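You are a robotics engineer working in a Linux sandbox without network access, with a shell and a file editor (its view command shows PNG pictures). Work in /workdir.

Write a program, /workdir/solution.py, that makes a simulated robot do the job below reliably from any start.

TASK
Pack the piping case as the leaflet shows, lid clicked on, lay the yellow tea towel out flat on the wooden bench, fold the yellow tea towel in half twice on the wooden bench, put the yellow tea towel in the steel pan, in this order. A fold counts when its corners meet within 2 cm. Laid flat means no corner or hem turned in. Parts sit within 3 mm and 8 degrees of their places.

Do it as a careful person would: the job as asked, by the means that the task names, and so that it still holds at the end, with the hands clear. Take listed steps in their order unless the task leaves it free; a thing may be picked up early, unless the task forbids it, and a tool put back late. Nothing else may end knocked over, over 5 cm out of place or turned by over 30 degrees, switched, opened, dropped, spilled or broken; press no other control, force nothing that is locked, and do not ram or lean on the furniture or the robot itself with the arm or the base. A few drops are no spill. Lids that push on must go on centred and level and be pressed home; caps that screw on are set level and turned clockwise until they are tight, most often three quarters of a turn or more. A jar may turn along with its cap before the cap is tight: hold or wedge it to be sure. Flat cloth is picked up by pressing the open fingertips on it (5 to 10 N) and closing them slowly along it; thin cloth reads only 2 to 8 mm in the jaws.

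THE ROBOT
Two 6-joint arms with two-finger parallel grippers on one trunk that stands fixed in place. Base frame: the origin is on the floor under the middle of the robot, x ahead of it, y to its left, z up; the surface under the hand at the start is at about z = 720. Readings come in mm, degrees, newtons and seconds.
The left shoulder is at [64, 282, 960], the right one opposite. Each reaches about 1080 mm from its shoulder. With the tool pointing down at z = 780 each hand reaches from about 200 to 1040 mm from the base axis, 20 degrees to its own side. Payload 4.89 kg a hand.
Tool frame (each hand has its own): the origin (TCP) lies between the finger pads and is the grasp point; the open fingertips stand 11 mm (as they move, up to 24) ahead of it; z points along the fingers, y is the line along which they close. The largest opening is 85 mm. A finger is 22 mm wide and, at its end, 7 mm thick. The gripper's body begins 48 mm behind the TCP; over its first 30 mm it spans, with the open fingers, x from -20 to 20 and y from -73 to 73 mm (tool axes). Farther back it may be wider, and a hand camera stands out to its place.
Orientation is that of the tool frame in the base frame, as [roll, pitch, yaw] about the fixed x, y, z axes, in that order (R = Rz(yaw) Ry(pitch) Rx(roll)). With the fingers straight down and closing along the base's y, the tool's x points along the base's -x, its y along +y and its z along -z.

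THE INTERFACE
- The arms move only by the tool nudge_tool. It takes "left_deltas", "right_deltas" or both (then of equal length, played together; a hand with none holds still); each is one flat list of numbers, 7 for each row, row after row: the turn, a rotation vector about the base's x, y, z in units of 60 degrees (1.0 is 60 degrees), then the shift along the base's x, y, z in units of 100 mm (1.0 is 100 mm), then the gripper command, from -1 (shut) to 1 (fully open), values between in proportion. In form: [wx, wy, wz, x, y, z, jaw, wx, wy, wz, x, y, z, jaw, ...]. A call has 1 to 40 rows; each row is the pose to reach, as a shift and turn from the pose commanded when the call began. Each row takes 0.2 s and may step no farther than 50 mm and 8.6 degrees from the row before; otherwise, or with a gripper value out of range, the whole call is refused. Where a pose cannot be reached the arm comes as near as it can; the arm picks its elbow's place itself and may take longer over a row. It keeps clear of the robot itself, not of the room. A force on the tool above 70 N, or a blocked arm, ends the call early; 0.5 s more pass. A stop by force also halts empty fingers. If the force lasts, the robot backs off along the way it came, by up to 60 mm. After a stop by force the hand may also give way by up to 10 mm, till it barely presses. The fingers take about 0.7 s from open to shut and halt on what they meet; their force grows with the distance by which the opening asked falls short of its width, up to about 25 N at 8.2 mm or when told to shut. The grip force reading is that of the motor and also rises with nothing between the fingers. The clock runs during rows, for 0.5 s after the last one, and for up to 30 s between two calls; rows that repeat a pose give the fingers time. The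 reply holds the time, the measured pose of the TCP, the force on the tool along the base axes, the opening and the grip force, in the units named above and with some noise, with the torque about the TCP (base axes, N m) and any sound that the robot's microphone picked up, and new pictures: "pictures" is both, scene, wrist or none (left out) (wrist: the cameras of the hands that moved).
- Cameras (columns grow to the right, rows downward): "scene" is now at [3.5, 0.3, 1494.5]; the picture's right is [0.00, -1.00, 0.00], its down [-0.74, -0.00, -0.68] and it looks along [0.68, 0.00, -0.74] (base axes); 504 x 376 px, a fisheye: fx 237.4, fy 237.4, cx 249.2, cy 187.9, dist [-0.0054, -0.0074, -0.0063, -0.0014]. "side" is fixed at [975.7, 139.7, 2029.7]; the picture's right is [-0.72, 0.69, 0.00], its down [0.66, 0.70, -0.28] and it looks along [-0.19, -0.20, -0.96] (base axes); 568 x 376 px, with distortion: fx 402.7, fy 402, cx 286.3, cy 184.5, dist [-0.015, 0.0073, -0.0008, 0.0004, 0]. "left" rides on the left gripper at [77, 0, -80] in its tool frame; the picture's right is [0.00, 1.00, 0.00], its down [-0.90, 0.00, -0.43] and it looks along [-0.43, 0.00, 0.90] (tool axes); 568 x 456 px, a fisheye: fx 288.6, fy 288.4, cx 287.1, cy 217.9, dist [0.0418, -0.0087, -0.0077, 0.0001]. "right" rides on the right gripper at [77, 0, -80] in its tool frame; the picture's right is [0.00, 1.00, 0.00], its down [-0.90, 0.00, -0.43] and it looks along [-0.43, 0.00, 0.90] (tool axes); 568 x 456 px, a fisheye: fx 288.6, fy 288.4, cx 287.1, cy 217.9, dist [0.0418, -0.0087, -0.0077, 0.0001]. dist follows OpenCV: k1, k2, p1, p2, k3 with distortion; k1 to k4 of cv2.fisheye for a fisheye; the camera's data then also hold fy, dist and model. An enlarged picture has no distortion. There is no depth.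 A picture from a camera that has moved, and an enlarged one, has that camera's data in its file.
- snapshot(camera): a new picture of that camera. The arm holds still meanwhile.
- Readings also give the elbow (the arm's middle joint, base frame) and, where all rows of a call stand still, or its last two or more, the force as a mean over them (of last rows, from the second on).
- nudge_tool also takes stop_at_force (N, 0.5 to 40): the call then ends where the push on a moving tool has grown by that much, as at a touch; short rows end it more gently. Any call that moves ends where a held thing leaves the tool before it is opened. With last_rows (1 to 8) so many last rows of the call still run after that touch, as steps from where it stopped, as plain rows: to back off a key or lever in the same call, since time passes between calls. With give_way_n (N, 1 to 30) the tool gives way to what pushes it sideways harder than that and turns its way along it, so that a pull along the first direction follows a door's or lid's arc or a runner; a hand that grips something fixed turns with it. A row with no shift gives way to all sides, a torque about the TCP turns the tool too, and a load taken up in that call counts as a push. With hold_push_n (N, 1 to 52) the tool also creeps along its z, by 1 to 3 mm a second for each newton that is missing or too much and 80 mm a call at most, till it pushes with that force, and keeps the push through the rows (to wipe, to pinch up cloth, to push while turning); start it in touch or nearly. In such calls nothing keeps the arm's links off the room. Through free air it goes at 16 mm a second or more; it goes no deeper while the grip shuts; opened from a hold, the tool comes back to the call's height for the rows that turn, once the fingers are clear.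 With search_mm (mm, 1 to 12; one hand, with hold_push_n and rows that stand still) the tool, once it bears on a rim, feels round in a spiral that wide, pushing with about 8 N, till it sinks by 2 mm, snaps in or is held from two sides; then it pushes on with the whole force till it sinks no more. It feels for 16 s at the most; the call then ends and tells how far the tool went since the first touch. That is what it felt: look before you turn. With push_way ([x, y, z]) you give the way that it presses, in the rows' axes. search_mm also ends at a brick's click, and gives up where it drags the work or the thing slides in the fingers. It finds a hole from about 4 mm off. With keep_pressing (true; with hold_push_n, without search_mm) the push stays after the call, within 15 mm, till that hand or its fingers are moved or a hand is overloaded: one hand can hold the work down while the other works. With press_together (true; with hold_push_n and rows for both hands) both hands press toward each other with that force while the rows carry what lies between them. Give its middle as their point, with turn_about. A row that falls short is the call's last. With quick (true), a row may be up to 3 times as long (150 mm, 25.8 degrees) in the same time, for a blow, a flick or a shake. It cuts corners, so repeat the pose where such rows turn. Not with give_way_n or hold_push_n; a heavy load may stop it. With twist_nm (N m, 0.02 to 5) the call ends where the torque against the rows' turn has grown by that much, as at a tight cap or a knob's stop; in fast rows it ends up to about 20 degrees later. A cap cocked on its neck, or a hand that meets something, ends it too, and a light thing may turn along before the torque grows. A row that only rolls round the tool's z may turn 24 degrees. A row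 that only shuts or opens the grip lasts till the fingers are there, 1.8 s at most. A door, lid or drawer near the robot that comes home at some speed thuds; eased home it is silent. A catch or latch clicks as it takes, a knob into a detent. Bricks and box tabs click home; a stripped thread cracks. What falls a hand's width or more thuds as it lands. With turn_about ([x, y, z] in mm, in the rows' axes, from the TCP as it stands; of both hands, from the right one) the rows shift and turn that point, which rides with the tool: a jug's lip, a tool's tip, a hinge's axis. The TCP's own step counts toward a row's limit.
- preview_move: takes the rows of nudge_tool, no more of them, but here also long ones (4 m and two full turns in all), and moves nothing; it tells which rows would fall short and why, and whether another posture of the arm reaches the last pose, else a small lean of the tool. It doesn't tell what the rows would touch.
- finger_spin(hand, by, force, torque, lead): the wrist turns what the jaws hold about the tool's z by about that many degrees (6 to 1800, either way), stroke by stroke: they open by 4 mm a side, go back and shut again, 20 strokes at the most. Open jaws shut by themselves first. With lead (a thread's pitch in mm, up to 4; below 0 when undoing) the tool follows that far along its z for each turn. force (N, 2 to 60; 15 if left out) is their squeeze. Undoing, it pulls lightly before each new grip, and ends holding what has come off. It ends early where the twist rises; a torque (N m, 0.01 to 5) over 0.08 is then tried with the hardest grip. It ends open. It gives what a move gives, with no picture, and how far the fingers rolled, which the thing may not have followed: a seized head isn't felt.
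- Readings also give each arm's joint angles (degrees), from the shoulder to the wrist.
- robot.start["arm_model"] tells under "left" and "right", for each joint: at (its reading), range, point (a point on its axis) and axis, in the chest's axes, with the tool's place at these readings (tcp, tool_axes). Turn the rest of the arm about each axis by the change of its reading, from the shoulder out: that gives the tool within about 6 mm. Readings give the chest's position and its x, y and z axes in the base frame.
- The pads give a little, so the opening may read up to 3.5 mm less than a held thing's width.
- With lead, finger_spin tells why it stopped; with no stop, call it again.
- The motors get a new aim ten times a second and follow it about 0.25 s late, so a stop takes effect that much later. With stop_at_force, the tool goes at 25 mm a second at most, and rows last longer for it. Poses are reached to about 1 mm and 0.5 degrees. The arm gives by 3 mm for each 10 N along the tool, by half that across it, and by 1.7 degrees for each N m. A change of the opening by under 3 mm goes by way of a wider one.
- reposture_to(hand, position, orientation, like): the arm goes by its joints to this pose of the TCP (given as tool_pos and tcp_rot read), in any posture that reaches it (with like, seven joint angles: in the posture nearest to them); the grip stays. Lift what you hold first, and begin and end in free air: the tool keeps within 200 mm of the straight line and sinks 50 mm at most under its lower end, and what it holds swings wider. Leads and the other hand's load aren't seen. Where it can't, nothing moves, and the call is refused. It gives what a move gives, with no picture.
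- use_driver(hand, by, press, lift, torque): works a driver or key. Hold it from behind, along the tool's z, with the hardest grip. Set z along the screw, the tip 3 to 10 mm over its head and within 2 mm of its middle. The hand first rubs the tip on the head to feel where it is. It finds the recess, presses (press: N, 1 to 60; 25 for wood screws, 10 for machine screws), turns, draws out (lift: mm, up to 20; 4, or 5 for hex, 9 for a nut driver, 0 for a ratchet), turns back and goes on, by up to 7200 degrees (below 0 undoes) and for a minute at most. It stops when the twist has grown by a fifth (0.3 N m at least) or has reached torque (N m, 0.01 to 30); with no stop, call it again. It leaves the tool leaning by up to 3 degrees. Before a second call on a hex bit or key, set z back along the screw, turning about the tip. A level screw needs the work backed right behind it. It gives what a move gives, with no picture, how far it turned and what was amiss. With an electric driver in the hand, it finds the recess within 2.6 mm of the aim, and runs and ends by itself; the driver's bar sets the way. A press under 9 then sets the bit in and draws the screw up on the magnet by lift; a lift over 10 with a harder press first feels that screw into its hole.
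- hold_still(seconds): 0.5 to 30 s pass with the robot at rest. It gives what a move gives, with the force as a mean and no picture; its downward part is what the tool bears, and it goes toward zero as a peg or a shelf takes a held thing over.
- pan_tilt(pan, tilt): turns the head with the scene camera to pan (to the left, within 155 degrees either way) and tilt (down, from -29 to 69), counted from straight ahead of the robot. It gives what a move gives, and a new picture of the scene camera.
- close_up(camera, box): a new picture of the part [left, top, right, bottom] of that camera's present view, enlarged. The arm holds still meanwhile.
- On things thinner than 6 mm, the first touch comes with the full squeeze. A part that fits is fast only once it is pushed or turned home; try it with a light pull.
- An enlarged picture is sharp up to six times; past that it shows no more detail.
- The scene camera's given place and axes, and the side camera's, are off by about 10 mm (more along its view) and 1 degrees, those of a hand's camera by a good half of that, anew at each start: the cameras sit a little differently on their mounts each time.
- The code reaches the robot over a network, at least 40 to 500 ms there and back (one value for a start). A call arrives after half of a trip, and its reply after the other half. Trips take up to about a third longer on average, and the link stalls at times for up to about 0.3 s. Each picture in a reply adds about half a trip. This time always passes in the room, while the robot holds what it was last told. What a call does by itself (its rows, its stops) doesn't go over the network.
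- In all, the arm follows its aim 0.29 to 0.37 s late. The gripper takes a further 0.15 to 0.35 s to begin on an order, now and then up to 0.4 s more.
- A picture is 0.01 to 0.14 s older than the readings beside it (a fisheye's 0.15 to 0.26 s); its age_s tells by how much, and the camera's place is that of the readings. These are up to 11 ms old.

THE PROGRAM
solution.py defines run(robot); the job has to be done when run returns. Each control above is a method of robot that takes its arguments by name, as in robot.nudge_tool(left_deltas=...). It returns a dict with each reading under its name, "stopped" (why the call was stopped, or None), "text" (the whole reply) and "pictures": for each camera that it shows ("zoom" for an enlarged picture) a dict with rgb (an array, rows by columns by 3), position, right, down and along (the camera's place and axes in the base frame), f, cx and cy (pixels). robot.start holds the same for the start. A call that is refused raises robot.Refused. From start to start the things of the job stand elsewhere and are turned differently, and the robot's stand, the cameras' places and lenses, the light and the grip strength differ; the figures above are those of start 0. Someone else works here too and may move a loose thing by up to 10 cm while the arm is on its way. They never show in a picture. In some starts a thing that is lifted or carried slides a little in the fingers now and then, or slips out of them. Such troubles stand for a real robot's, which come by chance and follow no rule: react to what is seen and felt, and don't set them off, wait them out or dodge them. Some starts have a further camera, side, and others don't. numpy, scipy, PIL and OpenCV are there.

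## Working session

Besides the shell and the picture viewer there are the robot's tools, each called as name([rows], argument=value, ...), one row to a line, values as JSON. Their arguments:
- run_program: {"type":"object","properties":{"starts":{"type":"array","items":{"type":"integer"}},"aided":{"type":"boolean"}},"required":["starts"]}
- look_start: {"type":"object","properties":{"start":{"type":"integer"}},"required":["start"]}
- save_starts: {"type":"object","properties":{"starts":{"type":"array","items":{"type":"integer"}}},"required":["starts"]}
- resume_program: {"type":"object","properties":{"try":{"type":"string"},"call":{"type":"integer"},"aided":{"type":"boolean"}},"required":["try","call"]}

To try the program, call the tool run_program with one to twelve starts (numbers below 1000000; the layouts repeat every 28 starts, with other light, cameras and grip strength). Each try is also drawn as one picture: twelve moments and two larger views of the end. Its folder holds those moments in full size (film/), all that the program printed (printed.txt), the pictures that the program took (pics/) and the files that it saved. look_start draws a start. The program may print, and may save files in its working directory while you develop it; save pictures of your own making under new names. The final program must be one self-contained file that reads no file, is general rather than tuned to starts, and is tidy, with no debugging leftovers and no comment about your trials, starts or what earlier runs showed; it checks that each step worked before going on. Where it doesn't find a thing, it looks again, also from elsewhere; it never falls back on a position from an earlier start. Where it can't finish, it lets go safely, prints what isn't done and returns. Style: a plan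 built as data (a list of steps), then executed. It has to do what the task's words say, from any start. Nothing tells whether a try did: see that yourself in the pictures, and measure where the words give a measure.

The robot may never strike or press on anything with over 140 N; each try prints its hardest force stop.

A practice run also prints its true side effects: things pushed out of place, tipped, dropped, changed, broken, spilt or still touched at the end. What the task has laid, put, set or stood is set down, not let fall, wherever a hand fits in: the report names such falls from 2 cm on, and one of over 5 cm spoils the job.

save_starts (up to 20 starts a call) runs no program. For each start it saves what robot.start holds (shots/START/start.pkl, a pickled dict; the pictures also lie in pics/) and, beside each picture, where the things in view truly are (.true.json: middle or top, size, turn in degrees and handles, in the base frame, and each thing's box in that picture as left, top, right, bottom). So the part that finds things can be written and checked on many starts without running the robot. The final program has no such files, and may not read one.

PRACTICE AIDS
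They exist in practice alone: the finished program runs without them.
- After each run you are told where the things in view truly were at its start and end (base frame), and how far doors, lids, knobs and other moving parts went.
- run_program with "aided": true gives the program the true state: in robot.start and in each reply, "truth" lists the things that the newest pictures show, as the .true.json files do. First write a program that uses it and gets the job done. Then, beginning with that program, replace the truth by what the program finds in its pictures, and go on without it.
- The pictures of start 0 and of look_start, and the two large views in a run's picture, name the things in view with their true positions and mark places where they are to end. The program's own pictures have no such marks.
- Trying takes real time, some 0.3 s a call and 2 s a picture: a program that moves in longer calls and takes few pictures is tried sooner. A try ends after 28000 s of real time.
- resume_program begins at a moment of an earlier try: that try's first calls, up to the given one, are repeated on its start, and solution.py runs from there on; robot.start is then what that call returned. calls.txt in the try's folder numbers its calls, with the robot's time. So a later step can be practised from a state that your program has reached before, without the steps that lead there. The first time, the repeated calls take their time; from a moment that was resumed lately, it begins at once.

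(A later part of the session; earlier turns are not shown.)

run_program(starts=[84,85,87,88,89,90,92,93,94,96,98,100], aided=true)

```text
start 84: the program ran to its end; ended at 1120 s after 576 calls; force stops 0; side effects: none; picture: runs/025_start84/film.png
truly, at the start (base frame, mm): piping case middle [588.0, 245.0, 736.0], turned -90.0 degrees; red piping tip middle [707.0, 393.0, 741.0], turned -164.0 degrees; orange piping tip middle [564.0, 24.0, 741.0], turned -38.0 degrees; yellow piping tip middle [498.0, 287.0, 741.0], turned 143.0 degrees; green piping tip middle [792.0, 435.0, 741.0], turned -49.0 degrees; teal piping tip middle [606.0, 85.0, 741.0], turned -19.0 degrees; blue piping tip middle [749.0, 293.0, 749.0], turned 7.0 degrees; purple piping tip middle [741.0, 67.0, 741.0], turned 118.0 degrees; pink piping tip middle [758.0, 413.0, 730.0], turned -162.0 degrees; brown piping tip middle [534.0, 405.0, 741.0], turned 171.0 degrees; case lid middle [848.0, 245.0, 769.0], turned -90.0 degrees; yellow tea towel middle [749.0, -59.0, 742.0], its own corners [[742.0, -10.0, 721.0], [664.0, -95.0, 721.0], [774.0, -170.0, 721.0], [873.0, 30.0, 721.0]], 29% lying open; wooden bench top [821.0, -90.0, 720.0], turned 90.0 degrees; towel pan top [668.0, -402.0, 724.0], turned -80.0 degrees; black pastry board middle [788.0, 245.0, 724.0], turned -90.0 degrees; steel pan middle [668.0, -402.0, 740.0], turned -80.0 degrees
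truly, at the end (base frame, mm): piping case middle [588.0, 243.0, 736.0], turned -90.0 degrees; red piping tip middle [565.0, 300.0, 755.0], turned -152.0 degrees; orange piping tip middle [564.0, 262.0, 755.0], turned -77.0 degrees; yellow piping tip middle [565.0, 224.0, 755.0], turned 73.0 degrees; green piping tip middle [565.0, 186.0, 755.0], turned -15.0 degrees; teal piping tip middle [613.0, 318.0, 755.0], turned -60.0 degrees; blue piping tip middle [612.0, 281.0, 755.0], turned 66.0 degrees; purple piping tip middle [612.0, 243.0, 755.0], turned 149.0 degrees; pink piping tip middle [612.0, 205.0, 755.0], turned -19.0 degrees; brown piping tip middle [612.0, 167.0, 755.0], turned -155.0 degrees; case lid middle [588.0, 243.0, 768.0], turned -90.0 degrees; yellow tea towel middle [693.0, -44.0, 722.0], its own corners [[905.0, 87.0, 721.0], [491.0, 120.0, 721.0], [484.0, -158.0, 721.0], [859.0, -179.0, 721.0]], 90% lying open; wooden bench top [821.0, -90.0, 720.0], turned 90.0 degrees; towel pan top [668.0, -402.0, 724.0], turned -80.0 degrees; piping case leaflet middle [1028.0, -18.0, 853.0], turned -90.0 degrees
TIMEUP

start 85: the program ran to its end; ended at 999 s after 428 calls; force stops 0; side effects: pastry towel is still touched; picture: runs/025_start85/film.png
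truly, at the start (base frame, mm): piping case middle [688.0, 295.0, 736.0], turned -90.0 degrees; red piping tip middle [744.0, 501.0, 741.0], turned 113.0 degrees; orange piping tip middle [851.0, 262.0, 749.0], turned -52.0 degrees; yellow piping tip middle [591.0, 269.0, 741.0], turned -37.0 degrees; green piping tip middle [617.0, 426.0, 741.0], turned -109.0 degrees; teal piping tip middle [841.0, 463.0, 730.0], turned 1.0 degrees; blue piping tip middle [837.0, 87.0, 741.0], turned 131.0 degrees; purple piping tip middle [793.0, 253.0, 749.0], turned -4.0 degrees; pink piping tip middle [874.0, 479.0, 741.0], turned 1.0 degrees; brown piping tip middle [918.0, 135.0, 741.0], turned 120.0 degrees; case lid middle [945.0, 299.0, 769.0], turned -91.0 degrees; yellow tea towel middle [789.0, -35.0, 743.0], its own corners [[791.0, 10.0, 721.0], [702.0, -68.0, 727.0], [752.0, -187.0, 721.0], [912.0, 63.0, 721.0]], 29% lying open; wooden bench top [921.0, -40.0, 720.0], turned 90.0 degrees; towel pan top [863.0, -425.0, 724.0], turned -86.0 degrees; steel pan middle [863.0, -425.0, 740.0], turned -86.0 degrees; black pastry board middle [885.0, 300.0, 724.0], turned -91.0 degrees
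truly, at the end (base frame, mm): piping case middle [689.0, 295.0, 736.0], turned -90.0 degrees; red piping tip middle [665.0, 352.0, 755.0], turned 169.0 degrees; orange piping tip middle [665.0, 313.0, 755.0], turned 8.0 degrees; yellow piping tip middle [664.0, 277.0, 755.0], turned -97.0 degrees; green piping tip middle [664.0, 238.0, 755.0], turned -154.0 degrees; teal piping tip middle [713.0, 370.0, 755.0], turned 88.0 degrees; blue piping tip middle [713.0, 332.0, 755.0], turned 146.0 degrees; purple piping tip middle [712.0, 295.0, 755.0], turned -65.0 degrees; pink piping tip middle [713.0, 257.0, 755.0], turned 56.0 degrees; brown piping tip middle [712.0, 219.0, 755.0], turned 79.0 degrees; case lid middle [689.0, 295.0, 768.0], turned -90.0 degrees; yellow tea towel middle [659.0, 137.0, 760.0], its own corners [[682.0, 348.0, 836.0], [700.0, 122.0, 733.0], [687.0, -44.0, 721.0], [658.0, 129.0, 728.0]], 36% lying open; wooden bench top [921.0, -40.0, 720.0], turned 90.0 degrees; towel pan top [863.0, -425.0, 724.0], turned -86.0 degrees; black pastry board middle [885.0, 300.0, 724.0], turned -91.0 degrees; steel pan middle [863.0, -425.0, 740.0], turned -86.0 degrees
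TIMEUP

start 87: the program ran to its end; ended at 1058 s after 437 calls; force stops 0; side effects: pastry towel is still touched; picture: runs/025_start87/film.png
truly, at the start (base frame, mm): piping case middle [624.0, 390.0, 736.0], turned 94.0 degrees; red piping tip middle [603.0, 199.0, 741.0], turned -92.0 degrees; orange piping tip middle [1030.0, 300.0, 741.0], turned -3.0 degrees; yellow piping tip middle [846.0, 155.0, 741.0], turned 17.0 degrees; green piping tip middle [695.0, 251.0, 741.0], turned 116.0 degrees; teal piping tip middle [879.0, 86.0, 741.0], turned 132.0 degrees; blue piping tip middle [766.0, 318.0, 749.0], turned -93.0 degrees; purple piping tip middle [650.0, 240.0, 741.0], turned 101.0 degrees; pink piping tip middle [690.0, 121.0, 741.0], turned 13.0 degrees; brown piping tip middle [872.0, 487.0, 741.0], turned 176.0 degrees; case lid middle [898.0, 295.0, 769.0], turned -90.0 degrees; yellow tea towel middle [777.0, -94.0, 740.0], its own corners [[779.0, -45.0, 721.0], [685.0, -122.0, 721.0], [707.0, -151.0, 779.0], [908.0, -18.0, 721.0]], 26% lying open; wooden bench top [871.0, -40.0, 720.0], turned 90.0 degrees; towel pan top [688.0, -322.0, 724.0], turned -85.0 degrees; steel pan middle [688.0, -322.0, 740.0], turned -85.0 degrees; black pastry board middle [838.0, 295.0, 724.0], turned -90.0 degrees
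truly, at the end (base frame, mm): piping case middle [626.0, 388.0, 736.0], turned 93.0 degrees; red piping tip middle [654.0, 332.0, 755.0], turned -143.0 degrees; orange piping tip middle [651.0, 370.0, 755.0], turned -96.0 degrees; yellow piping tip middle [650.0, 408.0, 755.0], turned 34.0 degrees; green piping tip middle [647.0, 447.0, 755.0], turned 177.0 degrees; teal piping tip middle [607.0, 311.0, 755.0], turned 80.0 degrees; blue piping tip middle [605.0, 350.0, 755.0], turned -21.0 degrees; purple piping tip middle [602.0, 387.0, 755.0], turned 47.0 degrees; pink piping tip middle [601.0, 425.0, 755.0], turned -27.0 degrees; brown piping tip middle [599.0, 463.0, 755.0], turned -136.0 degrees; case lid middle [626.0, 388.0, 768.0], turned -87.0 degrees; yellow tea towel middle [906.0, -181.0, 754.0], its own corners [[987.0, -151.0, 721.0], [1013.0, -347.0, 843.0], [865.0, -176.0, 737.0], [831.0, 18.0, 721.0]], 43% lying open; wooden bench top [871.0, -40.0, 720.0], turned 90.0 degrees; towel pan top [688.0, -322.0, 724.0], turned -85.0 degrees; piping case leaflet middle [1081.0, 37.0, 853.0], turned -89.0 degrees; steel pan middle [688.0, -322.0, 740.0], turned -85.0 degrees
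TIMEUP

start 88: the program ran to its end; ended at 1220 s after 599 calls; force stops 0; side effects: none; picture: runs/025_start88/film.png
truly, at the start (base frame, mm): piping case middle [646.0, 86.0, 736.0], turned -90.0 degrees; red piping tip middle [782.0, 312.0, 730.0], turned 1.0 degrees; orange piping tip middle [551.0, 174.0, 741.0], turned -168.0 degrees; yellow piping tip middle [740.0, -34.0, 741.0], turned 122.0 degrees; green piping tip middle [922.0, 46.0, 749.0], turned 164.0 degrees; teal piping tip middle [861.0, -32.0, 730.0], turned -131.0 degrees; blue piping tip middle [711.0, 303.0, 741.0], turned 145.0 degrees; purple piping tip middle [618.0, 289.0, 741.0], turned 83.0 degrees; pink piping tip middle [790.0, 41.0, 749.0], turned -66.0 degrees; brown piping tip middle [911.0, 354.0, 741.0], turned -13.0 degrees; case lid middle [907.0, 203.0, 769.0], turned 84.0 degrees; yellow tea towel middle [727.0, -216.0, 743.0], its own corners [[729.0, -173.0, 721.0], [637.0, -241.0, 731.0], [694.0, -360.0, 721.0], [866.0, -149.0, 722.0]], 27% lying open; wooden bench top [870.0, -190.0, 720.0], turned 90.0 degrees; towel pan top [808.0, -516.0, 724.0], turned -107.0 degrees; black pastry board middle [838.0, 145.0, 724.0], turned -90.0 degrees
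truly, at the end (base frame, mm): piping case middle [648.0, 86.0, 736.0], turned -90.0 degrees; red piping tip middle [623.0, 142.0, 755.0], turned -94.0 degrees; orange piping tip middle [624.0, 104.0, 755.0], turned 137.0 degrees; yellow piping tip middle [624.0, 67.0, 755.0], turned 176.0 degrees; green piping tip middle [623.0, 28.0, 755.0], turned 176.0 degrees; teal piping tip middle [672.0, 162.0, 755.0], turned 164.0 degrees; blue piping tip middle [672.0, 124.0, 755.0], turned 74.0 degrees; purple piping tip middle [672.0, 85.0, 755.0], turned 19.0 degrees; pink piping tip middle [672.0, 48.0, 755.0], turned -121.0 degrees; brown piping tip middle [672.0, 9.0, 755.0], turned -91.0 degrees; case lid middle [648.0, 86.0, 768.0], turned 90.0 degrees; yellow tea towel middle [751.0, -186.0, 723.0], its own corners [[530.0, -322.0, 721.0], [944.0, -342.0, 721.0], [966.0, -98.0, 721.0], [568.0, -21.0, 732.0]], 91% lying open; wooden bench top [870.0, -190.0, 720.0], turned 90.0 degrees; towel pan top [808.0, -516.0, 724.0], turned -107.0 degrees; piping case leaflet middle [1093.0, -78.0, 853.0], turned -89.0 degrees
TIMEUP

start 89: the program ran to its end; ended at 1086 s after 504 calls; force stops 0; side effects: pastry towel is still touched; picture: runs/025_start89/film.png
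truly, at the start (base frame, mm): piping case middle [637.0, 350.0, 736.0], turned -85.0 degrees; red piping tip middle [642.0, 137.0, 741.0], turned -7.0 degrees; orange piping tip middle [877.0, 481.0, 741.0], turned -130.0 degrees; yellow piping tip middle [777.0, 237.0, 749.0], turned -9.0 degrees; green piping tip middle [801.0, 378.0, 749.0], turned -67.0 degrees; teal piping tip middle [753.0, 464.0, 741.0], turned -110.0 degrees; blue piping tip middle [696.0, 120.0, 741.0], turned 111.0 degrees; purple piping tip middle [772.0, 88.0, 741.0], turned 26.0 degrees; pink piping tip middle [781.0, 131.0, 730.0], turned 5.0 degrees; brown piping tip middle [736.0, 316.0, 749.0], turned 145.0 degrees; case lid middle [898.0, 295.0, 769.0], turned -90.0 degrees; yellow tea towel middle [711.0, 2.0, 740.0], its own corners [[703.0, 28.0, 721.0], [637.0, -48.0, 721.0], [641.0, -23.0, 731.0], [820.0, 82.0, 721.0]], 24% lying open; wooden bench top [871.0, -40.0, 720.0], turned 90.0 degrees; towel pan top [854.0, -369.0, 724.0], turned -86.0 degrees; black pastry board middle [838.0, 295.0, 724.0], turned -90.0 degrees
truly, at the end (base frame, mm): piping case middle [638.0, 350.0, 736.0], turned -85.0 degrees; red piping tip middle [609.0, 404.0, 755.0], turned -49.0 degrees; orange piping tip middle [613.0, 367.0, 755.0], turned -71.0 degrees; yellow piping tip middle [616.0, 330.0, 755.0], turned 56.0 degrees; green piping tip middle [619.0, 291.0, 755.0], turned -125.0 degrees; teal piping tip middle [655.0, 428.0, 755.0], turned -50.0 degrees; blue piping tip middle [659.0, 389.0, 755.0], turned 166.0 degrees; purple piping tip middle [662.0, 352.0, 755.0], turned -76.0 degrees; pink piping tip middle [666.0, 314.0, 755.0], turned -173.0 degrees; brown piping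 tip middle [668.0, 276.0, 755.0], turned 100.0 degrees; case lid middle [638.0, 350.0, 768.0], turned -85.0 degrees; yellow tea towel middle [965.0, -105.0, 764.0], its own corners [[831.0, -7.0, 723.0], [942.0, -100.0, 721.0], [1032.0, -219.0, 769.0], [944.0, -19.0, 721.0]], 30% lying open; wooden bench top [871.0, -40.0, 720.0], turned 90.0 degrees; towel pan top [854.0, -369.0, 724.0], turned -86.0 degrees; piping case leaflet middle [1093.0, 37.0, 853.0], turned -89.0 degrees; steel pan middle [854.0, -369.0, 740.0], turned -86.0 degrees
TIMEUP

start 90: the program ran to its end; ended at 1311 s after 577 calls; force stops 0; side effects: pastry towel is still touched; picture: runs/025_start90/film.png
truly, at the start (base frame, mm): piping case middle [459.0, 289.0, 736.0], turned 86.0 degrees; red piping tip middle [659.0, 308.0, 749.0], turned -129.0 degrees; orange piping tip middle [519.0, 162.0, 730.0], turned -114.0 degrees; yellow piping tip middle [634.0, 214.0, 749.0], turned 58.0 degrees; green piping tip middle [576.0, 235.0, 749.0], turned -154.0 degrees; teal piping tip middle [727.0, 91.0, 741.0], turned -35.0 degrees; blue piping tip middle [453.0, 39.0, 741.0], turned 40.0 degrees; purple piping tip middle [581.0, 354.0, 749.0], turned -30.0 degrees; pink piping tip middle [885.0, 281.0, 741.0], turned 106.0 degrees; brown piping tip middle [542.0, 26.0, 741.0], turned 69.0 degrees; case lid middle [748.0, 245.0, 769.0], turned -90.0 degrees; yellow tea towel middle [651.0, -100.0, 741.0], its own corners [[658.0, -50.0, 721.0], [552.0, -114.0, 721.0], [561.0, -232.0, 721.0], [798.0, -35.0, 721.0]], 34% lying open; wooden bench top [721.0, -90.0, 720.0], turned 90.0 degrees; towel pan top [702.0, -443.0, 724.0], turned -68.0 degrees; black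 pastry board middle [688.0, 245.0, 724.0], turned -90.0 degrees; steel pan middle [702.0, -443.0, 740.0], turned -68.0 degrees
truly, at the end (base frame, mm): piping case middle [462.0, 289.0, 736.0], turned 86.0 degrees; red piping tip middle [481.0, 231.0, 755.0], turned -62.0 degrees; orange piping tip middle [484.0, 268.0, 755.0], turned 12.0 degrees; yellow piping tip middle [487.0, 306.0, 755.0], turned -27.0 degrees; green piping tip middle [489.0, 344.0, 755.0], turned -84.0 degrees; teal piping tip middle [433.0, 215.0, 755.0], turned -65.0 degrees; blue piping tip middle [436.0, 253.0, 755.0], turned -5.0 degrees; purple piping tip middle [438.0, 291.0, 755.0], turned 25.0 degrees; pink piping tip middle [441.0, 329.0, 755.0], turned 163.0 degrees; brown piping tip middle [444.0, 366.0, 755.0], turned 45.0 degrees; case lid middle [462.0, 289.0, 768.0], turned -94.0 degrees; yellow tea towel middle [556.0, -128.0, 743.0], its own corners [[580.0, -344.0, 832.0], [442.0, -74.0, 721.0], [557.0, 96.0, 721.0], [438.0, -173.0, 742.0]], 42% lying open; wooden bench top [721.0, -90.0, 720.0], turned 90.0 degrees; towel pan top [702.0, -443.0, 724.0], turned -68.0 degrees; steel pan middle [702.0, -443.0, 740.0], turned -68.0 degrees
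TIMEUP

start 92: the program ran to its end; ended at 1124 s after 487 calls; force stops 0; side effects: none; picture: runs/025_start92/film.png
truly, at the start (base frame, mm): piping case middle [675.0, 254.0, 736.0], turned -85.0 degrees; red piping tip middle [1099.0, 259.0, 741.0], turned 77.0 degrees; orange piping tip middle [907.0, 387.0, 741.0], turned -75.0 degrees; yellow piping tip middle [837.0, 293.0, 749.0], turned 136.0 degrees; green piping tip middle [736.0, 73.0, 741.0], turned 0.0 degrees; teal piping tip middle [740.0, 442.0, 741.0], turned 62.0 degrees; blue piping tip middle [865.0, 83.0, 741.0], turned -131.0 degrees; purple piping tip middle [810.0, 141.0, 749.0], turned 153.0 degrees; pink piping tip middle [831.0, 428.0, 741.0], turned 79.0 degrees; brown piping tip middle [790.0, 348.0, 749.0], turned 164.0 degrees; case lid middle [948.0, 245.0, 769.0], turned -90.0 degrees; yellow tea towel middle [778.0, -140.0, 741.0], its own corners [[749.0, -97.0, 721.0], [711.0, -195.0, 736.0], [740.0, -181.0, 766.0], [854.0, -2.0, 721.0]], 26% lying open; wooden bench top [920.0, -90.0, 720.0], turned 90.0 degrees; towel pan top [840.0, -360.0, 724.0], turned -89.0 degrees; black pastry board middle [888.0, 245.0, 724.0], turned -90.0 degrees
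truly, at the end (base frame, mm): piping case middle [674.0, 254.0, 736.0], turned -85.0 degrees; red piping tip middle [645.0, 309.0, 755.0], turned 22.0 degrees; orange piping tip middle [649.0, 271.0, 755.0], turned -60.0 degrees; yellow piping tip middle [653.0, 234.0, 755.0], turned 71.0 degrees; green piping tip middle [656.0, 196.0, 755.0], turned -40.0 degrees; teal piping tip middle [691.0, 332.0, 755.0], turned 122.0 degrees; blue piping tip middle [695.0, 294.0, 755.0], turned 180.0 degrees; purple piping tip middle [698.0, 257.0, 755.0], turned 97.0 degrees; pink piping tip middle [702.0, 218.0, 755.0], turned 10.0 degrees; brown piping tip middle [705.0, 181.0, 755.0], turned 110.0 degrees; case lid middle [674.0, 254.0, 768.0], turned -85.0 degrees; yellow tea towel middle [733.0, -63.0, 725.0], its own corners [[641.0, 150.0, 721.0], [594.0, -230.0, 721.0], [886.0, -256.0, 725.0], [817.0, 41.0, 721.0]], 72% lying open; wooden bench top [920.0, -90.0, 720.0], turned 90.0 degrees; towel pan top [838.0, -368.0, 724.0], turned -91.0 degrees; piping case leaflet middle [1129.0, -61.0, 853.0], turned -88.0 degrees; steel pan middle [838.0, -368.0, 740.0], turned -91.0 degrees
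TIMEUP

start 93: the program ran to its end; ended at 1020 s after 461 calls; force stops 0; side effects: none; picture: runs/025_start93/film.png
truly, at the start (base frame, mm): piping case middle [363.0, 556.0, 736.0], turned -93.0 degrees; red piping tip middle [489.0, 695.0, 741.0], turned -57.0 degrees; orange piping tip middle [585.0, 731.0, 741.0], turned -12.0 degrees; yellow piping tip middle [558.0, 627.0, 749.0], turned -124.0 degrees; green piping tip middle [507.0, 644.0, 749.0], turned -120.0 degrees; teal piping tip middle [415.0, 344.0, 741.0], turned -115.0 degrees; blue piping tip middle [743.0, 613.0, 741.0], turned 36.0 degrees; purple piping tip middle [485.0, 384.0, 741.0], turned -154.0 degrees; pink piping tip middle [560.0, 580.0, 749.0], turned 101.0 degrees; brown piping tip middle [646.0, 321.0, 741.0], turned 56.0 degrees; case lid middle [648.0, 545.0, 769.0], turned -90.0 degrees; yellow tea towel middle [542.0, 222.0, 742.0], its own corners [[541.0, 271.0, 721.0], [456.0, 205.0, 745.0], [460.0, 97.0, 722.0], [695.0, 274.0, 721.0]], 29% lying open; wooden bench top [620.0, 210.0, 720.0], turned 90.0 degrees; towel pan top [494.0, -127.0, 724.0], turned -61.0 degrees; steel pan middle [494.0, -127.0, 740.0], turned -61.0 degrees; black pastry board middle [588.0, 545.0, 724.0], turned -90.0 degrees
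truly, at the end (base frame, mm): piping case middle [364.0, 556.0, 736.0], turned -93.0 degrees; red piping tip middle [343.0, 614.0, 755.0], turned -45.0 degrees; orange piping tip middle [341.0, 577.0, 755.0], turned 10.0 degrees; yellow piping tip middle [340.0, 539.0, 755.0], turned -56.0 degrees; green piping tip middle [338.0, 501.0, 755.0], turned -93.0 degrees; teal piping tip middle [393.0, 631.0, 755.0], turned -46.0 degrees; blue piping tip middle [390.0, 592.0, 755.0], turned 89.0 degrees; purple piping tip middle [388.0, 555.0, 755.0], turned -113.0 degrees; pink piping tip middle [386.0, 517.0, 755.0], turned 159.0 degrees; brown piping tip middle [384.0, 479.0, 755.0], turned 83.0 degrees; case lid middle [364.0, 556.0, 768.0], turned -93.0 degrees; yellow tea towel middle [523.0, 200.0, 722.0], its own corners [[320.0, 37.0, 721.0], [697.0, 69.0, 721.0], [668.0, 354.0, 721.0], [319.0, 353.0, 722.0]], 91% lying open; wooden bench top [620.0, 210.0, 720.0], turned 90.0 degrees; towel pan top [494.0, -127.0, 724.0], turned -61.0 degrees; piping case leaflet middle [839.0, 303.0, 853.0], turned -89.0 degrees
TIMEUP

start 94: the program ran to its end; ended at 1044 s after 434 calls; force stops 0; side effects: none; picture: runs/025_start94/film.png
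truly, at the start (base frame, mm): piping case middle [623.0, 242.0, 736.0], turned -91.0 degrees; red piping tip middle [668.0, 420.0, 741.0], turned -2.0 degrees; orange piping tip middle [772.0, 263.0, 749.0], turned 25.0 degrees; yellow piping tip middle [876.0, 24.0, 741.0], turned 110.0 degrees; green piping tip middle [741.0, 139.0, 749.0], turned 43.0 degrees; teal piping tip middle [768.0, 415.0, 730.0], turned 7.0 degrees; blue piping tip middle [742.0, 436.0, 741.0], turned -127.0 degrees; purple piping tip middle [1008.0, 290.0, 741.0], turned -177.0 degrees; pink piping tip middle [744.0, 90.0, 741.0], turned -63.0 degrees; brown piping tip middle [943.0, 68.0, 741.0], turned 11.0 degrees; case lid middle [898.0, 245.0, 769.0], turned -90.0 degrees; yellow tea towel middle [711.0, -112.0, 743.0], its own corners [[678.0, -67.0, 721.0], [643.0, -185.0, 723.0], [735.0, -204.0, 764.0], [796.0, 24.0, 721.0]], 29% lying open; wooden bench top [871.0, -90.0, 720.0], turned 90.0 degrees; towel pan top [810.0, -407.0, 724.0], turned -100.0 degrees; steel pan middle [810.0, -407.0, 740.0], turned -100.0 degrees; black pastry board middle [838.0, 245.0, 724.0], turned -90.0 degrees
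truly, at the end (base frame, mm): piping case middle [625.0, 241.0, 736.0], turned -91.0 degrees; red piping tip middle [602.0, 298.0, 755.0], turned 51.0 degrees; orange piping tip middle [602.0, 261.0, 755.0], turned 95.0 degrees; yellow piping tip middle [601.0, 223.0, 755.0], turned 54.0 degrees; green piping tip middle [600.0, 185.0, 755.0], turned -3.0 degrees; teal piping tip middle [651.0, 317.0, 755.0], turned -74.0 degrees; blue piping tip middle [650.0, 279.0, 755.0], turned -174.0 degrees; purple piping tip middle [648.0, 241.0, 755.0], turned 126.0 degrees; pink piping tip middle [648.0, 202.0, 755.0], turned -104.0 degrees; brown piping tip middle [646.0, 165.0, 755.0], turned -32.0 degrees; case lid middle [625.0, 241.0, 768.0], turned -91.0 degrees; yellow tea towel middle [752.0, -46.0, 722.0], its own corners [[942.0, 128.0, 721.0], [535.0, 81.0, 729.0], [559.0, -223.0, 721.0], [972.0, -183.0, 728.0]], 97% lying open; wooden bench top [871.0, -90.0, 720.0], turned 90.0 degrees; towel pan top [810.0, -407.0, 724.0], turned -100.0 degrees; piping case leaflet middle [1103.0, 10.0, 853.0], turned -90.0 degrees
TIMEUP

start 96: the program ran to its end; ended at 1121 s after 488 calls; force stops 0; side effects: none; picture: runs/025_start96/film.png
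truly, at the start (base frame, mm): piping case middle [611.0, 387.0, 736.0], turned 106.0 degrees; red piping tip middle [822.0, 281.0, 749.0], turned 108.0 degrees; orange piping tip middle [609.0, 186.0, 741.0], turned 92.0 degrees; yellow piping tip middle [741.0, 386.0, 749.0], turned 52.0 degrees; green piping tip middle [795.0, 401.0, 749.0], turned 158.0 degrees; teal piping tip middle [747.0, 469.0, 741.0], turned 102.0 degrees; blue piping tip middle [888.0, 453.0, 741.0], turned -54.0 degrees; purple piping tip middle [741.0, 74.0, 741.0], turned 168.0 degrees; pink piping tip middle [781.0, 123.0, 730.0], turned 2.0 degrees; brown piping tip middle [697.0, 84.0, 741.0], turned 7.0 degrees; case lid middle [918.0, 284.0, 769.0], turned -88.0 degrees; yellow tea towel middle [820.0, -58.0, 740.0], its own corners [[816.0, -11.0, 721.0], [759.0, -120.0, 721.0], [758.0, -94.0, 737.0], [948.0, 21.0, 721.0]], 26% lying open; wooden bench top [871.0, -40.0, 720.0], turned 90.0 degrees; towel pan top [747.0, -322.0, 724.0], turned -72.0 degrees; black pastry board middle [838.0, 295.0, 724.0], turned -90.0 degrees; steel pan middle [747.0, -322.0, 740.0], turned -72.0 degrees
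truly, at the end (base frame, mm): piping case middle [612.0, 386.0, 736.0], turned 106.0 degrees; red piping tip middle [650.0, 338.0, 755.0], turned 44.0 degrees; orange piping tip middle [640.0, 375.0, 755.0], turned 63.0 degrees; yellow piping tip middle [629.0, 411.0, 755.0], turned -2.0 degrees; green piping tip middle [619.0, 448.0, 755.0], turned 94.0 degrees; teal piping tip middle [610.0, 307.0, 755.0], turned 32.0 degrees; blue piping tip middle [600.0, 343.0, 755.0], turned -124.0 degrees; purple piping tip middle [589.0, 380.0, 755.0], turned 129.0 degrees; pink piping tip middle [578.0, 416.0, 755.0], turned 96.0 degrees; brown piping tip middle [568.0, 453.0, 755.0], turned -22.0 degrees; case lid middle [612.0, 386.0, 768.0], turned -74.0 degrees; yellow tea towel middle [731.0, -29.0, 734.0], its own corners [[643.0, -54.0, 721.0], [709.0, -70.0, 721.0], [869.0, -92.0, 721.0], [611.0, 24.0, 721.0]], 30% lying open; wooden bench top [871.0, -40.0, 720.0], turned 90.0 degrees; towel pan top [747.0, -322.0, 724.0], turned -72.0 degrees; steel pan middle [747.0, -322.0, 740.0], turned -72.0 degrees
TIMEUP

start 98: the program ran to its end; ended at 1066 s after 400 calls; force stops 0; side effects: pastry towel is still touched; picture: runs/025_start98/film.png
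truly, at the start (base frame, mm): piping case middle [590.0, 357.0, 736.0], turned -88.0 degrees; red piping tip middle [804.0, 390.0, 749.0], turned 30.0 degrees; orange piping tip middle [690.0, 250.0, 741.0], turned 124.0 degrees; yellow piping tip middle [818.0, 462.0, 741.0], turned -116.0 degrees; green piping tip middle [765.0, 93.0, 741.0], turned 6.0 degrees; teal piping tip middle [622.0, 219.0, 741.0], turned -168.0 degrees; blue piping tip middle [719.0, 354.0, 749.0], turned -62.0 degrees; purple piping tip middle [908.0, 82.0, 741.0], turned -144.0 degrees; pink piping tip middle [878.0, 496.0, 741.0], turned -158.0 degrees; brown piping tip middle [668.0, 94.0, 741.0], turned 110.0 degrees; case lid middle [898.0, 295.0, 769.0], turned -90.0 degrees; yellow tea towel middle [735.0, -45.0, 741.0], its own corners [[728.0, 6.0, 721.0], [642.0, -44.0, 734.0], [650.0, -168.0, 721.0], [871.0, 19.0, 721.0]], 32% lying open; wooden bench top [871.0, -40.0, 720.0], turned 90.0 degrees; towel pan top [727.0, -358.0, 724.0], turned -58.0 degrees; steel pan middle [727.0, -358.0, 740.0], turned -58.0 degrees; black pastry board middle [838.0, 295.0, 724.0], turned -90.0 degrees
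truly, at the end (base frame, mm): piping case middle [592.0, 356.0, 736.0], turned -88.0 degrees; red piping tip middle [566.0, 411.0, 755.0], turned 103.0 degrees; orange piping tip middle [566.0, 374.0, 755.0], turned 66.0 degrees; yellow piping tip middle [568.0, 336.0, 755.0], turned -61.0 degrees; green piping tip middle [570.0, 298.0, 755.0], turned -37.0 degrees; teal piping tip middle [612.0, 433.0, 755.0], turned 153.0 degrees; blue piping tip middle [614.0, 394.0, 755.0], turned -121.0 degrees; purple piping tip middle [616.0, 356.0, 755.0], turned 172.0 degrees; pink piping tip middle [617.0, 319.0, 755.0], turned -102.0 degrees; brown piping tip middle [618.0, 281.0, 755.0], turned 67.0 degrees; case lid middle [592.0, 356.0, 768.0], turned -88.0 degrees; yellow tea towel middle [652.0, 16.0, 724.0], its own corners [[741.0, 184.0, 721.0], [725.0, 174.0, 721.0], [746.0, -142.0, 721.0], [745.0, -112.0, 721.0]], 49% lying open; wooden bench top [871.0, -40.0, 720.0], turned 90.0 degrees; towel pan top [727.0, -358.0, 724.0], turned -58.0 degrees; steel pan middle [727.0, -358.0, 740.0], turned -58.0 degrees; black pastry board middle [838.0, 295.0, 724.0], turned -90.0 degrees
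Could not fold the towel in half again: there is no way to lay the towel down.
TIMEUP

start 100: the program ran to its end; ended at 750 s after 316 calls; force stops 0; side effects: none; picture: runs/025_start100/film.png
truly, at the start (base frame, mm): piping case middle [688.0, 295.0, 736.0], turned -90.0 degrees; red piping tip middle [985.0, 371.0, 749.0], turned 95.0 degrees; orange piping tip middle [831.0, 499.0, 741.0], turned -90.0 degrees; yellow piping tip middle [779.0, 382.0, 749.0], turned -77.0 degrees; green piping tip middle [797.0, 107.0, 741.0], turned -82.0 degrees; teal piping tip middle [898.0, 478.0, 741.0], turned -60.0 degrees; blue piping tip middle [620.0, 137.0, 741.0], turned -97.0 degrees; purple piping tip middle [777.0, 443.0, 741.0], turned 5.0 degrees; pink piping tip middle [725.0, 447.0, 741.0], turned 98.0 degrees; brown piping tip middle [920.0, 371.0, 749.0], turned -1.0 degrees; case lid middle [937.0, 201.0, 769.0], turned 83.0 degrees; yellow tea towel middle [772.0, -20.0, 742.0], its own corners [[761.0, 25.0, 721.0], [691.0, -66.0, 731.0], [719.0, -117.0, 721.0], [884.0, 94.0, 721.0]], 28% lying open; wooden bench top [920.0, -40.0, 720.0], turned 90.0 degrees; towel pan top [874.0, -394.0, 724.0], turned -115.0 degrees; steel pan middle [874.0, -394.0, 740.0], turned -115.0 degrees
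truly, at the end (base frame, mm): piping case middle [687.0, 297.0, 736.0], turned -90.0 degrees; red piping tip middle [663.0, 353.0, 755.0], turned 36.0 degrees; orange piping tip middle [663.0, 316.0, 755.0], turned -37.0 degrees; yellow piping tip middle [663.0, 277.0, 755.0], turned -136.0 degrees; green piping tip middle [663.0, 240.0, 755.0], turned -83.0 degrees; teal piping tip middle [712.0, 373.0, 755.0], turned -4.0 degrees; blue piping tip middle [712.0, 334.0, 755.0], turned -151.0 degrees; purple piping tip middle [711.0, 297.0, 755.0], turned 51.0 degrees; pink piping tip middle [710.0, 259.0, 755.0], turned 22.0 degrees; brown piping tip middle [710.0, 220.0, 755.0], turned -61.0 degrees; case lid middle [687.0, 297.0, 768.0], turned 90.0 degrees; yellow tea towel middle [885.0, -384.0, 728.0], its own corners [[940.0, -495.0, 725.0], [942.0, -500.0, 727.0], [951.0, -479.0, 725.0], [947.0, -482.0, 726.0]], 27% lying open; wooden bench top [920.0, -40.0, 720.0], turned 90.0 degrees; towel pan top [874.0, -394.0, 724.0], turned -115.0 degrees
The job is done.
```

```bash
cd /workdir
dev/sum.sh 025 84 85 87 88 89 90 | grep -v SMOOTH | cut -c1-170
```

```text
#### 84
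===== lay the towel out flat
#292 t495 o0.29 z788 [115 223 137 133 163 244] F[165 209 201 138 ] b42 w42 a0.302 r66
  S48 r [117 104 ] -90  130.0 0 p2.7
#302 t525 o0.52 z869 [246 343 226 117 130 455] ENDS [[209 128] 3.8 [-20 -9] 0.4 [70 -138] 1.7]
  S50 l [46 8 ] 0 edge 120.0 431 p2.7 span443
#316 t561 o0.5 z858 [255 374 218 222 180 447] NEXT right [[-28 66] 0.3 357 4.0]
  S94 l [229 152 ] -90  7.0 366 p2.3
!2] w2.3 g27.1 r12 [875.5, 95.4, 1031.6] F[-0.1, 0.3, -0.9] w2.7 g17.4 stopped in row 12 (right hand): the force on the tool change span375
#339 t615 o0.9 z739 [414 408 314 241 473 515] F[27 0 0 29 ] b8 w17 a0.934 r17
#347 t630 o0.9 z739 [404 407 313 249 472 512] F[28 0 6 21 ] b7 w14 a0.932 r18
#357 t648 o0.9 z740 [416 395 315 242 473 508] F[24 10 0 30 ] b7 w21 a0.925 r17
#365 t664 o0.9 z739 [402 403 313 241 465 509] F[27 0 6 22 ] b7 w19 a0.924 r17
  S54 rl [22 -0 ] 0 edge 7.0 267 p8.9 p2.3 span262
#392 t733 o0.92 z740 [411 390 289 272 493 484] F[ 9 18 0 16 ] b12 w12 a0.952 r6
#402 t749 o0.91 z735 [408 390 293 268 490 485] F[12 18 0 21 ] b21 w21 a0.947 r20
#410 t765 o0.93 z736 [406 396 293 279 493 492] F[ 6 11 0 7 ] b19 w19 a0.966 r12
#420 t782 o0.92 z732 [409 397 296 273 492 495] F[ 7 10 8 12 ] b19 w19 a0.96 r24
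#428 t797 o0.93 z732 [405 398 298 279 493 496] F[4 9 4 7 ] b21 w21 a0.964 r18
#438 t814 o0.93 z733 [408 398 301 273 492 497] F[ 7 8 0 13 ] b19 w19 a0.963 r24
  S55 rl [22 -0 ] 0 edge 7.0 267 p2.3 p2.5 span256
#471 t904 o0.9 z744 [412 400 282 273 493 490] F[ 5 18 19 15 ] b5 w15 a0.932 r12
#479 t919 o0.92 z740 [405 397 289 273 493 486] F[ 5 16 0 13 ] b9 w10 a0.951 r13
#491 t938 o0.94 z734 [409 398 309 270 492 501] F[13 6 0 18 ] b15 w15 a0.973 r10
#503 t958 o0.94 z734 [402 400 309 278 493 499] F[3 3 0 5 ] b16 w16 a0.978 r10
  S51 rl [22 -0 ] 0 edge 7.0 267 p3.5 p2.3 span256
#532 t1028 o0.88 z744 [414 351 281 271 494 446] F[14 32 0 20 ] b6 w15 a0.917 r13
#544 t1048 o0.89 z737 [415 349 281 271 492 447] F[14 27 0 20 ] b7 w13 a0.926 r4
#550 t1056 o0.89 z737 [415 349 281 271 492 447] F[16 30 0 19 ] b5 w15 a0.925 r5
  S143 rl [ 229 -112 ] 90  7.0 366 p2.3 p2.6 span383
TIMEUP
#### 85
===== lay the towel out flat
#279 t553 o0.29 z788 [118 297 132 129 201 248] F[166 142 225 162 ] b39 w39 a0.304 r126
  S44 r [141 88 ] -90  130.0 0 p2.5
#291 t590 o0.27 z863 [194 357 36 212 370 199] ENDS [[32 48] 3.4 [15 -8] 2.9]
  S49 l [117 -48 ] 15  45.0 431 p3.1 span356
  S63  [ 141 -128 ] 90  130.0 0
#308 t641 o0.3 z877 [283 312 53 107 309 285] ENDS [[112 -23] 5.2 [151 140] 0.5]
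  S58 r [117 -48 ] 15  45.0 431 p2.4
!] w3.1 g27.3 r36 [664.1, -265.4, 1005.3] F[-0.8, 1.4, 0.4] w2.4 g35.7 stopped in row 13 (right hand): the force on the tool change span325
  S46  [141 88 ] -90  130.0 0
#329 t709 o0.3 z872 [258 317 85 169 397 183] ENDS [[36 52] 10.5 [263 -105] 1.7]
  S49 l [117 -48 ] 15  45.0 431 p4.4 span335
  S63  [ 141 -128 ] 90  130.0 0
#346 t759 o0.25 z875 [297 367 77 133 417 251] ENDS [[46 24] 0.7 [62 -29] 1.3 [123 83] 3.9]
  S58 r [117 -48 ] 15  45.0 431 p2.2 span359
  S46  [141 88 ] -90  130.0 0
TROUBLE Missed('the hands do not find the ends of a hem')
  S10  [141 16 ] -90  20.0 0
#371 t839 o0.24 z789 [105 327 23 215 305 124] F[130 235 182 196 ] b39 w39 a0.239 r-22
  S51 r [133 96 ] -90  130.0 0 p1.7
#381 t869 o0.46 z861 [256 409 70 184 430 226] ENDS [[1 -44] 0.5 [53 -143] 2.0]
  S50 l [ 45 -48 ] 0 edge 120.0 431 p2.8 span430
#395 t904 o0.46 z849 [335 371 222 128 455 283] NEXT right [[-45 96] 0.6 384 2.5]
  S88 l [334 -8 ] -180  7.0 366 p2.6 span388
#416 t956 o0.76 z746 [391 394 283 99 416 437] F[ 21 107 97 17 ] b15 w15 a0.777 r13
  S67 l [101 -24 ] 90  130.0 0 p2.5
#427 t992 o0.36 z868 [249 176 245 167 409 43] ENDS [[-4 -13] 1.3 [59 -60] 3.7 [115 108] 2.1]
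  S50 r [ 45 -48 ] 0 edge 120.0 431
TIMEUP
#### 87
===== lay the towel out flat
#245 t506 o0.26 z783 [122 248 132 68 141 246] F[171 183 224 159 ] b51 w51 a0.271 r-7
  S77 r [102 160 ] -90  130.0 0 p2.4
#255 t540 o0.33 z868 [216 307 220 135 104 420] ENDS [[14 0] 4.6 [61 -63] 4.8]
  S50 l [46 48 ] 0 edge 120.0 431 p3.8 span428
#271 t585 o0.39 z860 [145 375 212 66 188 344] NEXT right [[10 101] 1.8 365 8.4]
  S187 l [230 176 ] -90  7.0 366 p0.0 p2.5* span377
#300 t662 o0.52 z751 [384 388 244 222 228 415] F[ 66 69 143 131 ] b35 w35 a0.525 r6
  S47 l [110 56 ] 90  130.0 0 p2.7
#311 t701 o0.3 z869 [377 194 222 104 359 190] ENDS [[55 -23] 4.2 [59 50] 2.2]
  S51 r [46 72 ] 0 edge 120.0 431 p1.5
! w2.7 g29.5 r26 [455.2, -146.4, 1002.5] F[-0.7, 1.6, -0.8] w1.5 g27.5 stopped in row 10 (right hand): the force on the tool change span360
  S68  [214 72 ] -60  130.0 0
#328 t754 o0.37 z866 [258 239 167 192 187 384] ENDS [[52 104] 2.5 [19 28] 1.6 [108 -100] 3.9]
  S63 l [46 72 ] 0 edge 120.0 431 p9.1
! w2.3 g15.7 r18 [454.8, -166.3, 1006.1] F[-0.4, 1.6, -0.3] w1.5 g27.6 stopped in row 10 (right hand): the force on the tool change span400
  S47  [110 56 ] 90  130.0 0
#345 t813 o0.29 z862 [241 387 173 156 229 413] ENDS [[24 -60] 7.7 [75 87] 3.1]
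  S51 r [46 72 ] 0 edge 120.0 431 p2.1 span431
#359 t853 o0.41 z853 [339 391 176 185 239 449] NEXT left [[-26 -72] 0.4 357 4.4]
  S155 r [ 238 -112 ] 90  7.0 366 p2.4 span385
#380 t912 o0.56 z754 [293 407 146 312 267 331] F[ 73 157 164 12 ] b62 w81 a0.579 r17
  S188 rl [437 48 ] -180  7.0 267 p2.5 p2.4 span283
#409 t989 o0.96 z747 [417 342 288 315 516 447] F[ 1 0 32 26 ] b24 w24 a0.991 r17
#421 t1011 o0.95 z744 [412 347 288 314 514 449] F[ 5 0 40 33 ] b25 w25 a0.979 r-3
#427 t1018 o0.95 z744 [412 347 288 314 514 449] F[ 0 0 48 47 ] b24 w24 a0.976 r-3
  S67 r [270 48 ] -60  130.0 0 p2.4
TIMEUP
#### 88
===== lay the towel out flat
#336 t632 o0.27 z784 [115 272 139 132 190 247] F[158 247 262 115 ] b52 w52 a0.282 r-3
  S36 r [118 64 ] -90  130.0 0 p2.6
#348 t668 o0.4 z866 [271 258 211 219 55 461] ENDS [[227 94] 5.1 [-24 -43] 1.0]
  S54 l [53 24 ] 0 edge 120.0 431 p2.5 span447
#362 t704 o0.5 z859 [259 364 219 238 170 447] NEXT right [[-34 48] 0.5 348 3.1]
  S133 l [230 168 ] -90  7.0 366 p2.7 span372
#389 t766 o0.91 z740 [414 395 254 319 515 473] F[ 0 31 27 0 ] b5 w11 a0.968 r14
#401 t786 o0.91 z740 [416 385 254 319 511 470] F[ 0 26 29 0 ] b7 w20 a0.956 r13
#413 t806 o0.91 z740 [401 395 254 319 511 466] F[ 0 31 21 15 ] b7 w7 a0.96 r13
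#425 t826 o0.91 z740 [416 385 255 319 512 469] F[ 0 27 30 0 ] b7 w17 a0.958 r8
  S164 lr [230 168 ] -90  7.0 366 p2.8 p3.4 span385
#459 t908 o0.9 z739 [417 405 238 314 512 473] F[ 0 30 29 0 ] b11 w35 a0.941 r14
#471 t928 o0.9 z740 [413 399 239 314 507 472] F[ 0 23 22 0 ] b11 w21 a0.927 r-2
#477 t935 o0.9 z740 [413 399 239 314 507 472] F[ 0 23 22 0 ] b11 w20 a0.927 r-3
  S203 lr [221 168 ] -90  7.0 366 p2.9 p3.7 span387
#511 t1018 o0.85 z741 [397 411 237 256 493 453] F[34 33 19 32 ] b7 w7 a0.878 r14
#521 t1038 o0.85 z740 [408 393 239 275 497 453] F[ 4 30 23 16 ] b11 w18 a0.882 r16
#533 t1056 o0.88 z740 [414 406 240 272 496 470] F[16 27 23 13 ] b11 w11 a0.906 r-3
#545 t1076 o0.88 z740 [408 402 240 271 488 468] F[17 25 24 13 ] b18 w18 a0.898 r-7
#551 t1081 o0.88 z740 [408 402 240 271 488 468] F[17 27 25 12 ] b16 w16 a0.897 r-7
  S47 r [118 64 ] -90  130.0 0 p2.3
#561 t1115 o0.45 z865 [368 296 130 204 191 443] ENDS [[-10 93] 1.5 [61 -109] 1.0]
  S128 l [141 56 ] -30  45.0 431 p2.7 span446
#577 t1158 o0.63 z780 [406 327 309 229 177 470] NEXT right [[-22 82] 0.3 384 3.9]
  S201 l [253 160 ] -98  7.0 366 p2.3 span374
TIMEUP
#### 89
===== lay the towel out flat
#404 t763 o0.25 z784 [101 208 130 29 79 229] F[161 206 171 187 ] b21 w25 a0.249 r94
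  S60 r [181 80 ] -30  130.0 0 p2.9
#415 t799 o0.37 z879 [243 310 102 127 329 205] ENDS [[107 56] 4.6 [61 -55] 1.3]
  S68 l [54 0 ] 0 edge 120.0 431 p2.2
!] w2.2 g37.7 r25 [456.7, -235.6, 1006.0] F[0.1, 1.1, -1.0] w3.1 g29.4 stopped in row 17 (right hand): the force on the tool change span402
  S61  [118 -48 ] 90  130.0 0
#432 t856 o0.34 z867 [266 255 192 201 418 148] ENDS [[-4 39] 1.8 [60 -28] 1.9 [180 117] 2.5]
  S33 r [54 0 ] 0 edge 120.0 431 p2.2 span439
#446 t894 o0.27 z856 [373 237 223 111 430 161] NEXT left []
  S61  [118 -48 ] 90  130.0 0
#451 t914 o0.31 z866 [279 288 232 194 449 98] ENDS [[-6 74] 2.1 [30 36] 3.2 [89 0] 12.5 [157 -18] 10.0]
  S33 r [54 0 ] 0 edge 120.0 431 p3.1
!7] w2.2 g38.2 r22 [456.4, -240.8, 1001.3] F[0.2, 0.8, 0.3] w3.1 g31.9 stopped in row 16 (right hand): the force on the tool change span413
#465 t952 o0.28 z856 [371 247 222 144 438 159] NEXT left []
  S61  [118 -48 ] 90  130.0 0
#470 t973 o0.31 z866 [310 251 238 121 421 175] ENDS [[17 66] 3.1 [66 -50] 4.9]
  S33 r [54 0 ] 0 edge 120.0 431 p1.8 span443
#484 t1012 o0.27 z857 [357 241 223 106 435 147] NEXT left []
  S61  [118 -48 ] 90  130.0 0
TROUBLE Missed('the hands do not find the ends of a hem')
  S14  [142 64 ] -90  20.0 0
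#494 t1048 o0.25 z757 [226 177 146 101 315 81] F[172 242 266 182 ] b26 w26 a0.246 r32
  S61 r [181 80 ] -30  130.0 0 p4.4
TIMEUP
#### 90
===== lay the towel out flat
#527 t1155 o0.32 z782 [276 71 52 159 118 226] F[201 244 277 200 ] b93 w93 a0.334 r-15
  S266 rl [22 24 ] 0 edge 7.0 267 p8.2 p2.0
!8] w2.4 g37.2 r40 [336.0, -196.7, 1133.7] F[0.7, 1.5, 0.1] w4.0 g45.2 stopped in row 15 (right hand): the force on the tool change span255
#554 t1235 o0.61 z749 [321 163 188 181 197 343] F[108 53 170 140 ] b171 w171 a0.64 r-20
  S22 r [126 104 ] -90  130.0 0 p2.4
#564 t1268 o0.39 z868 [328 247 221 145 443 120] ENDS [[100 50] 6.7 [-11 -29] 1.3]
  S58 l [53 -0 ] 0 edge 120.0 431 p2.6 span450
TIMEUP
```

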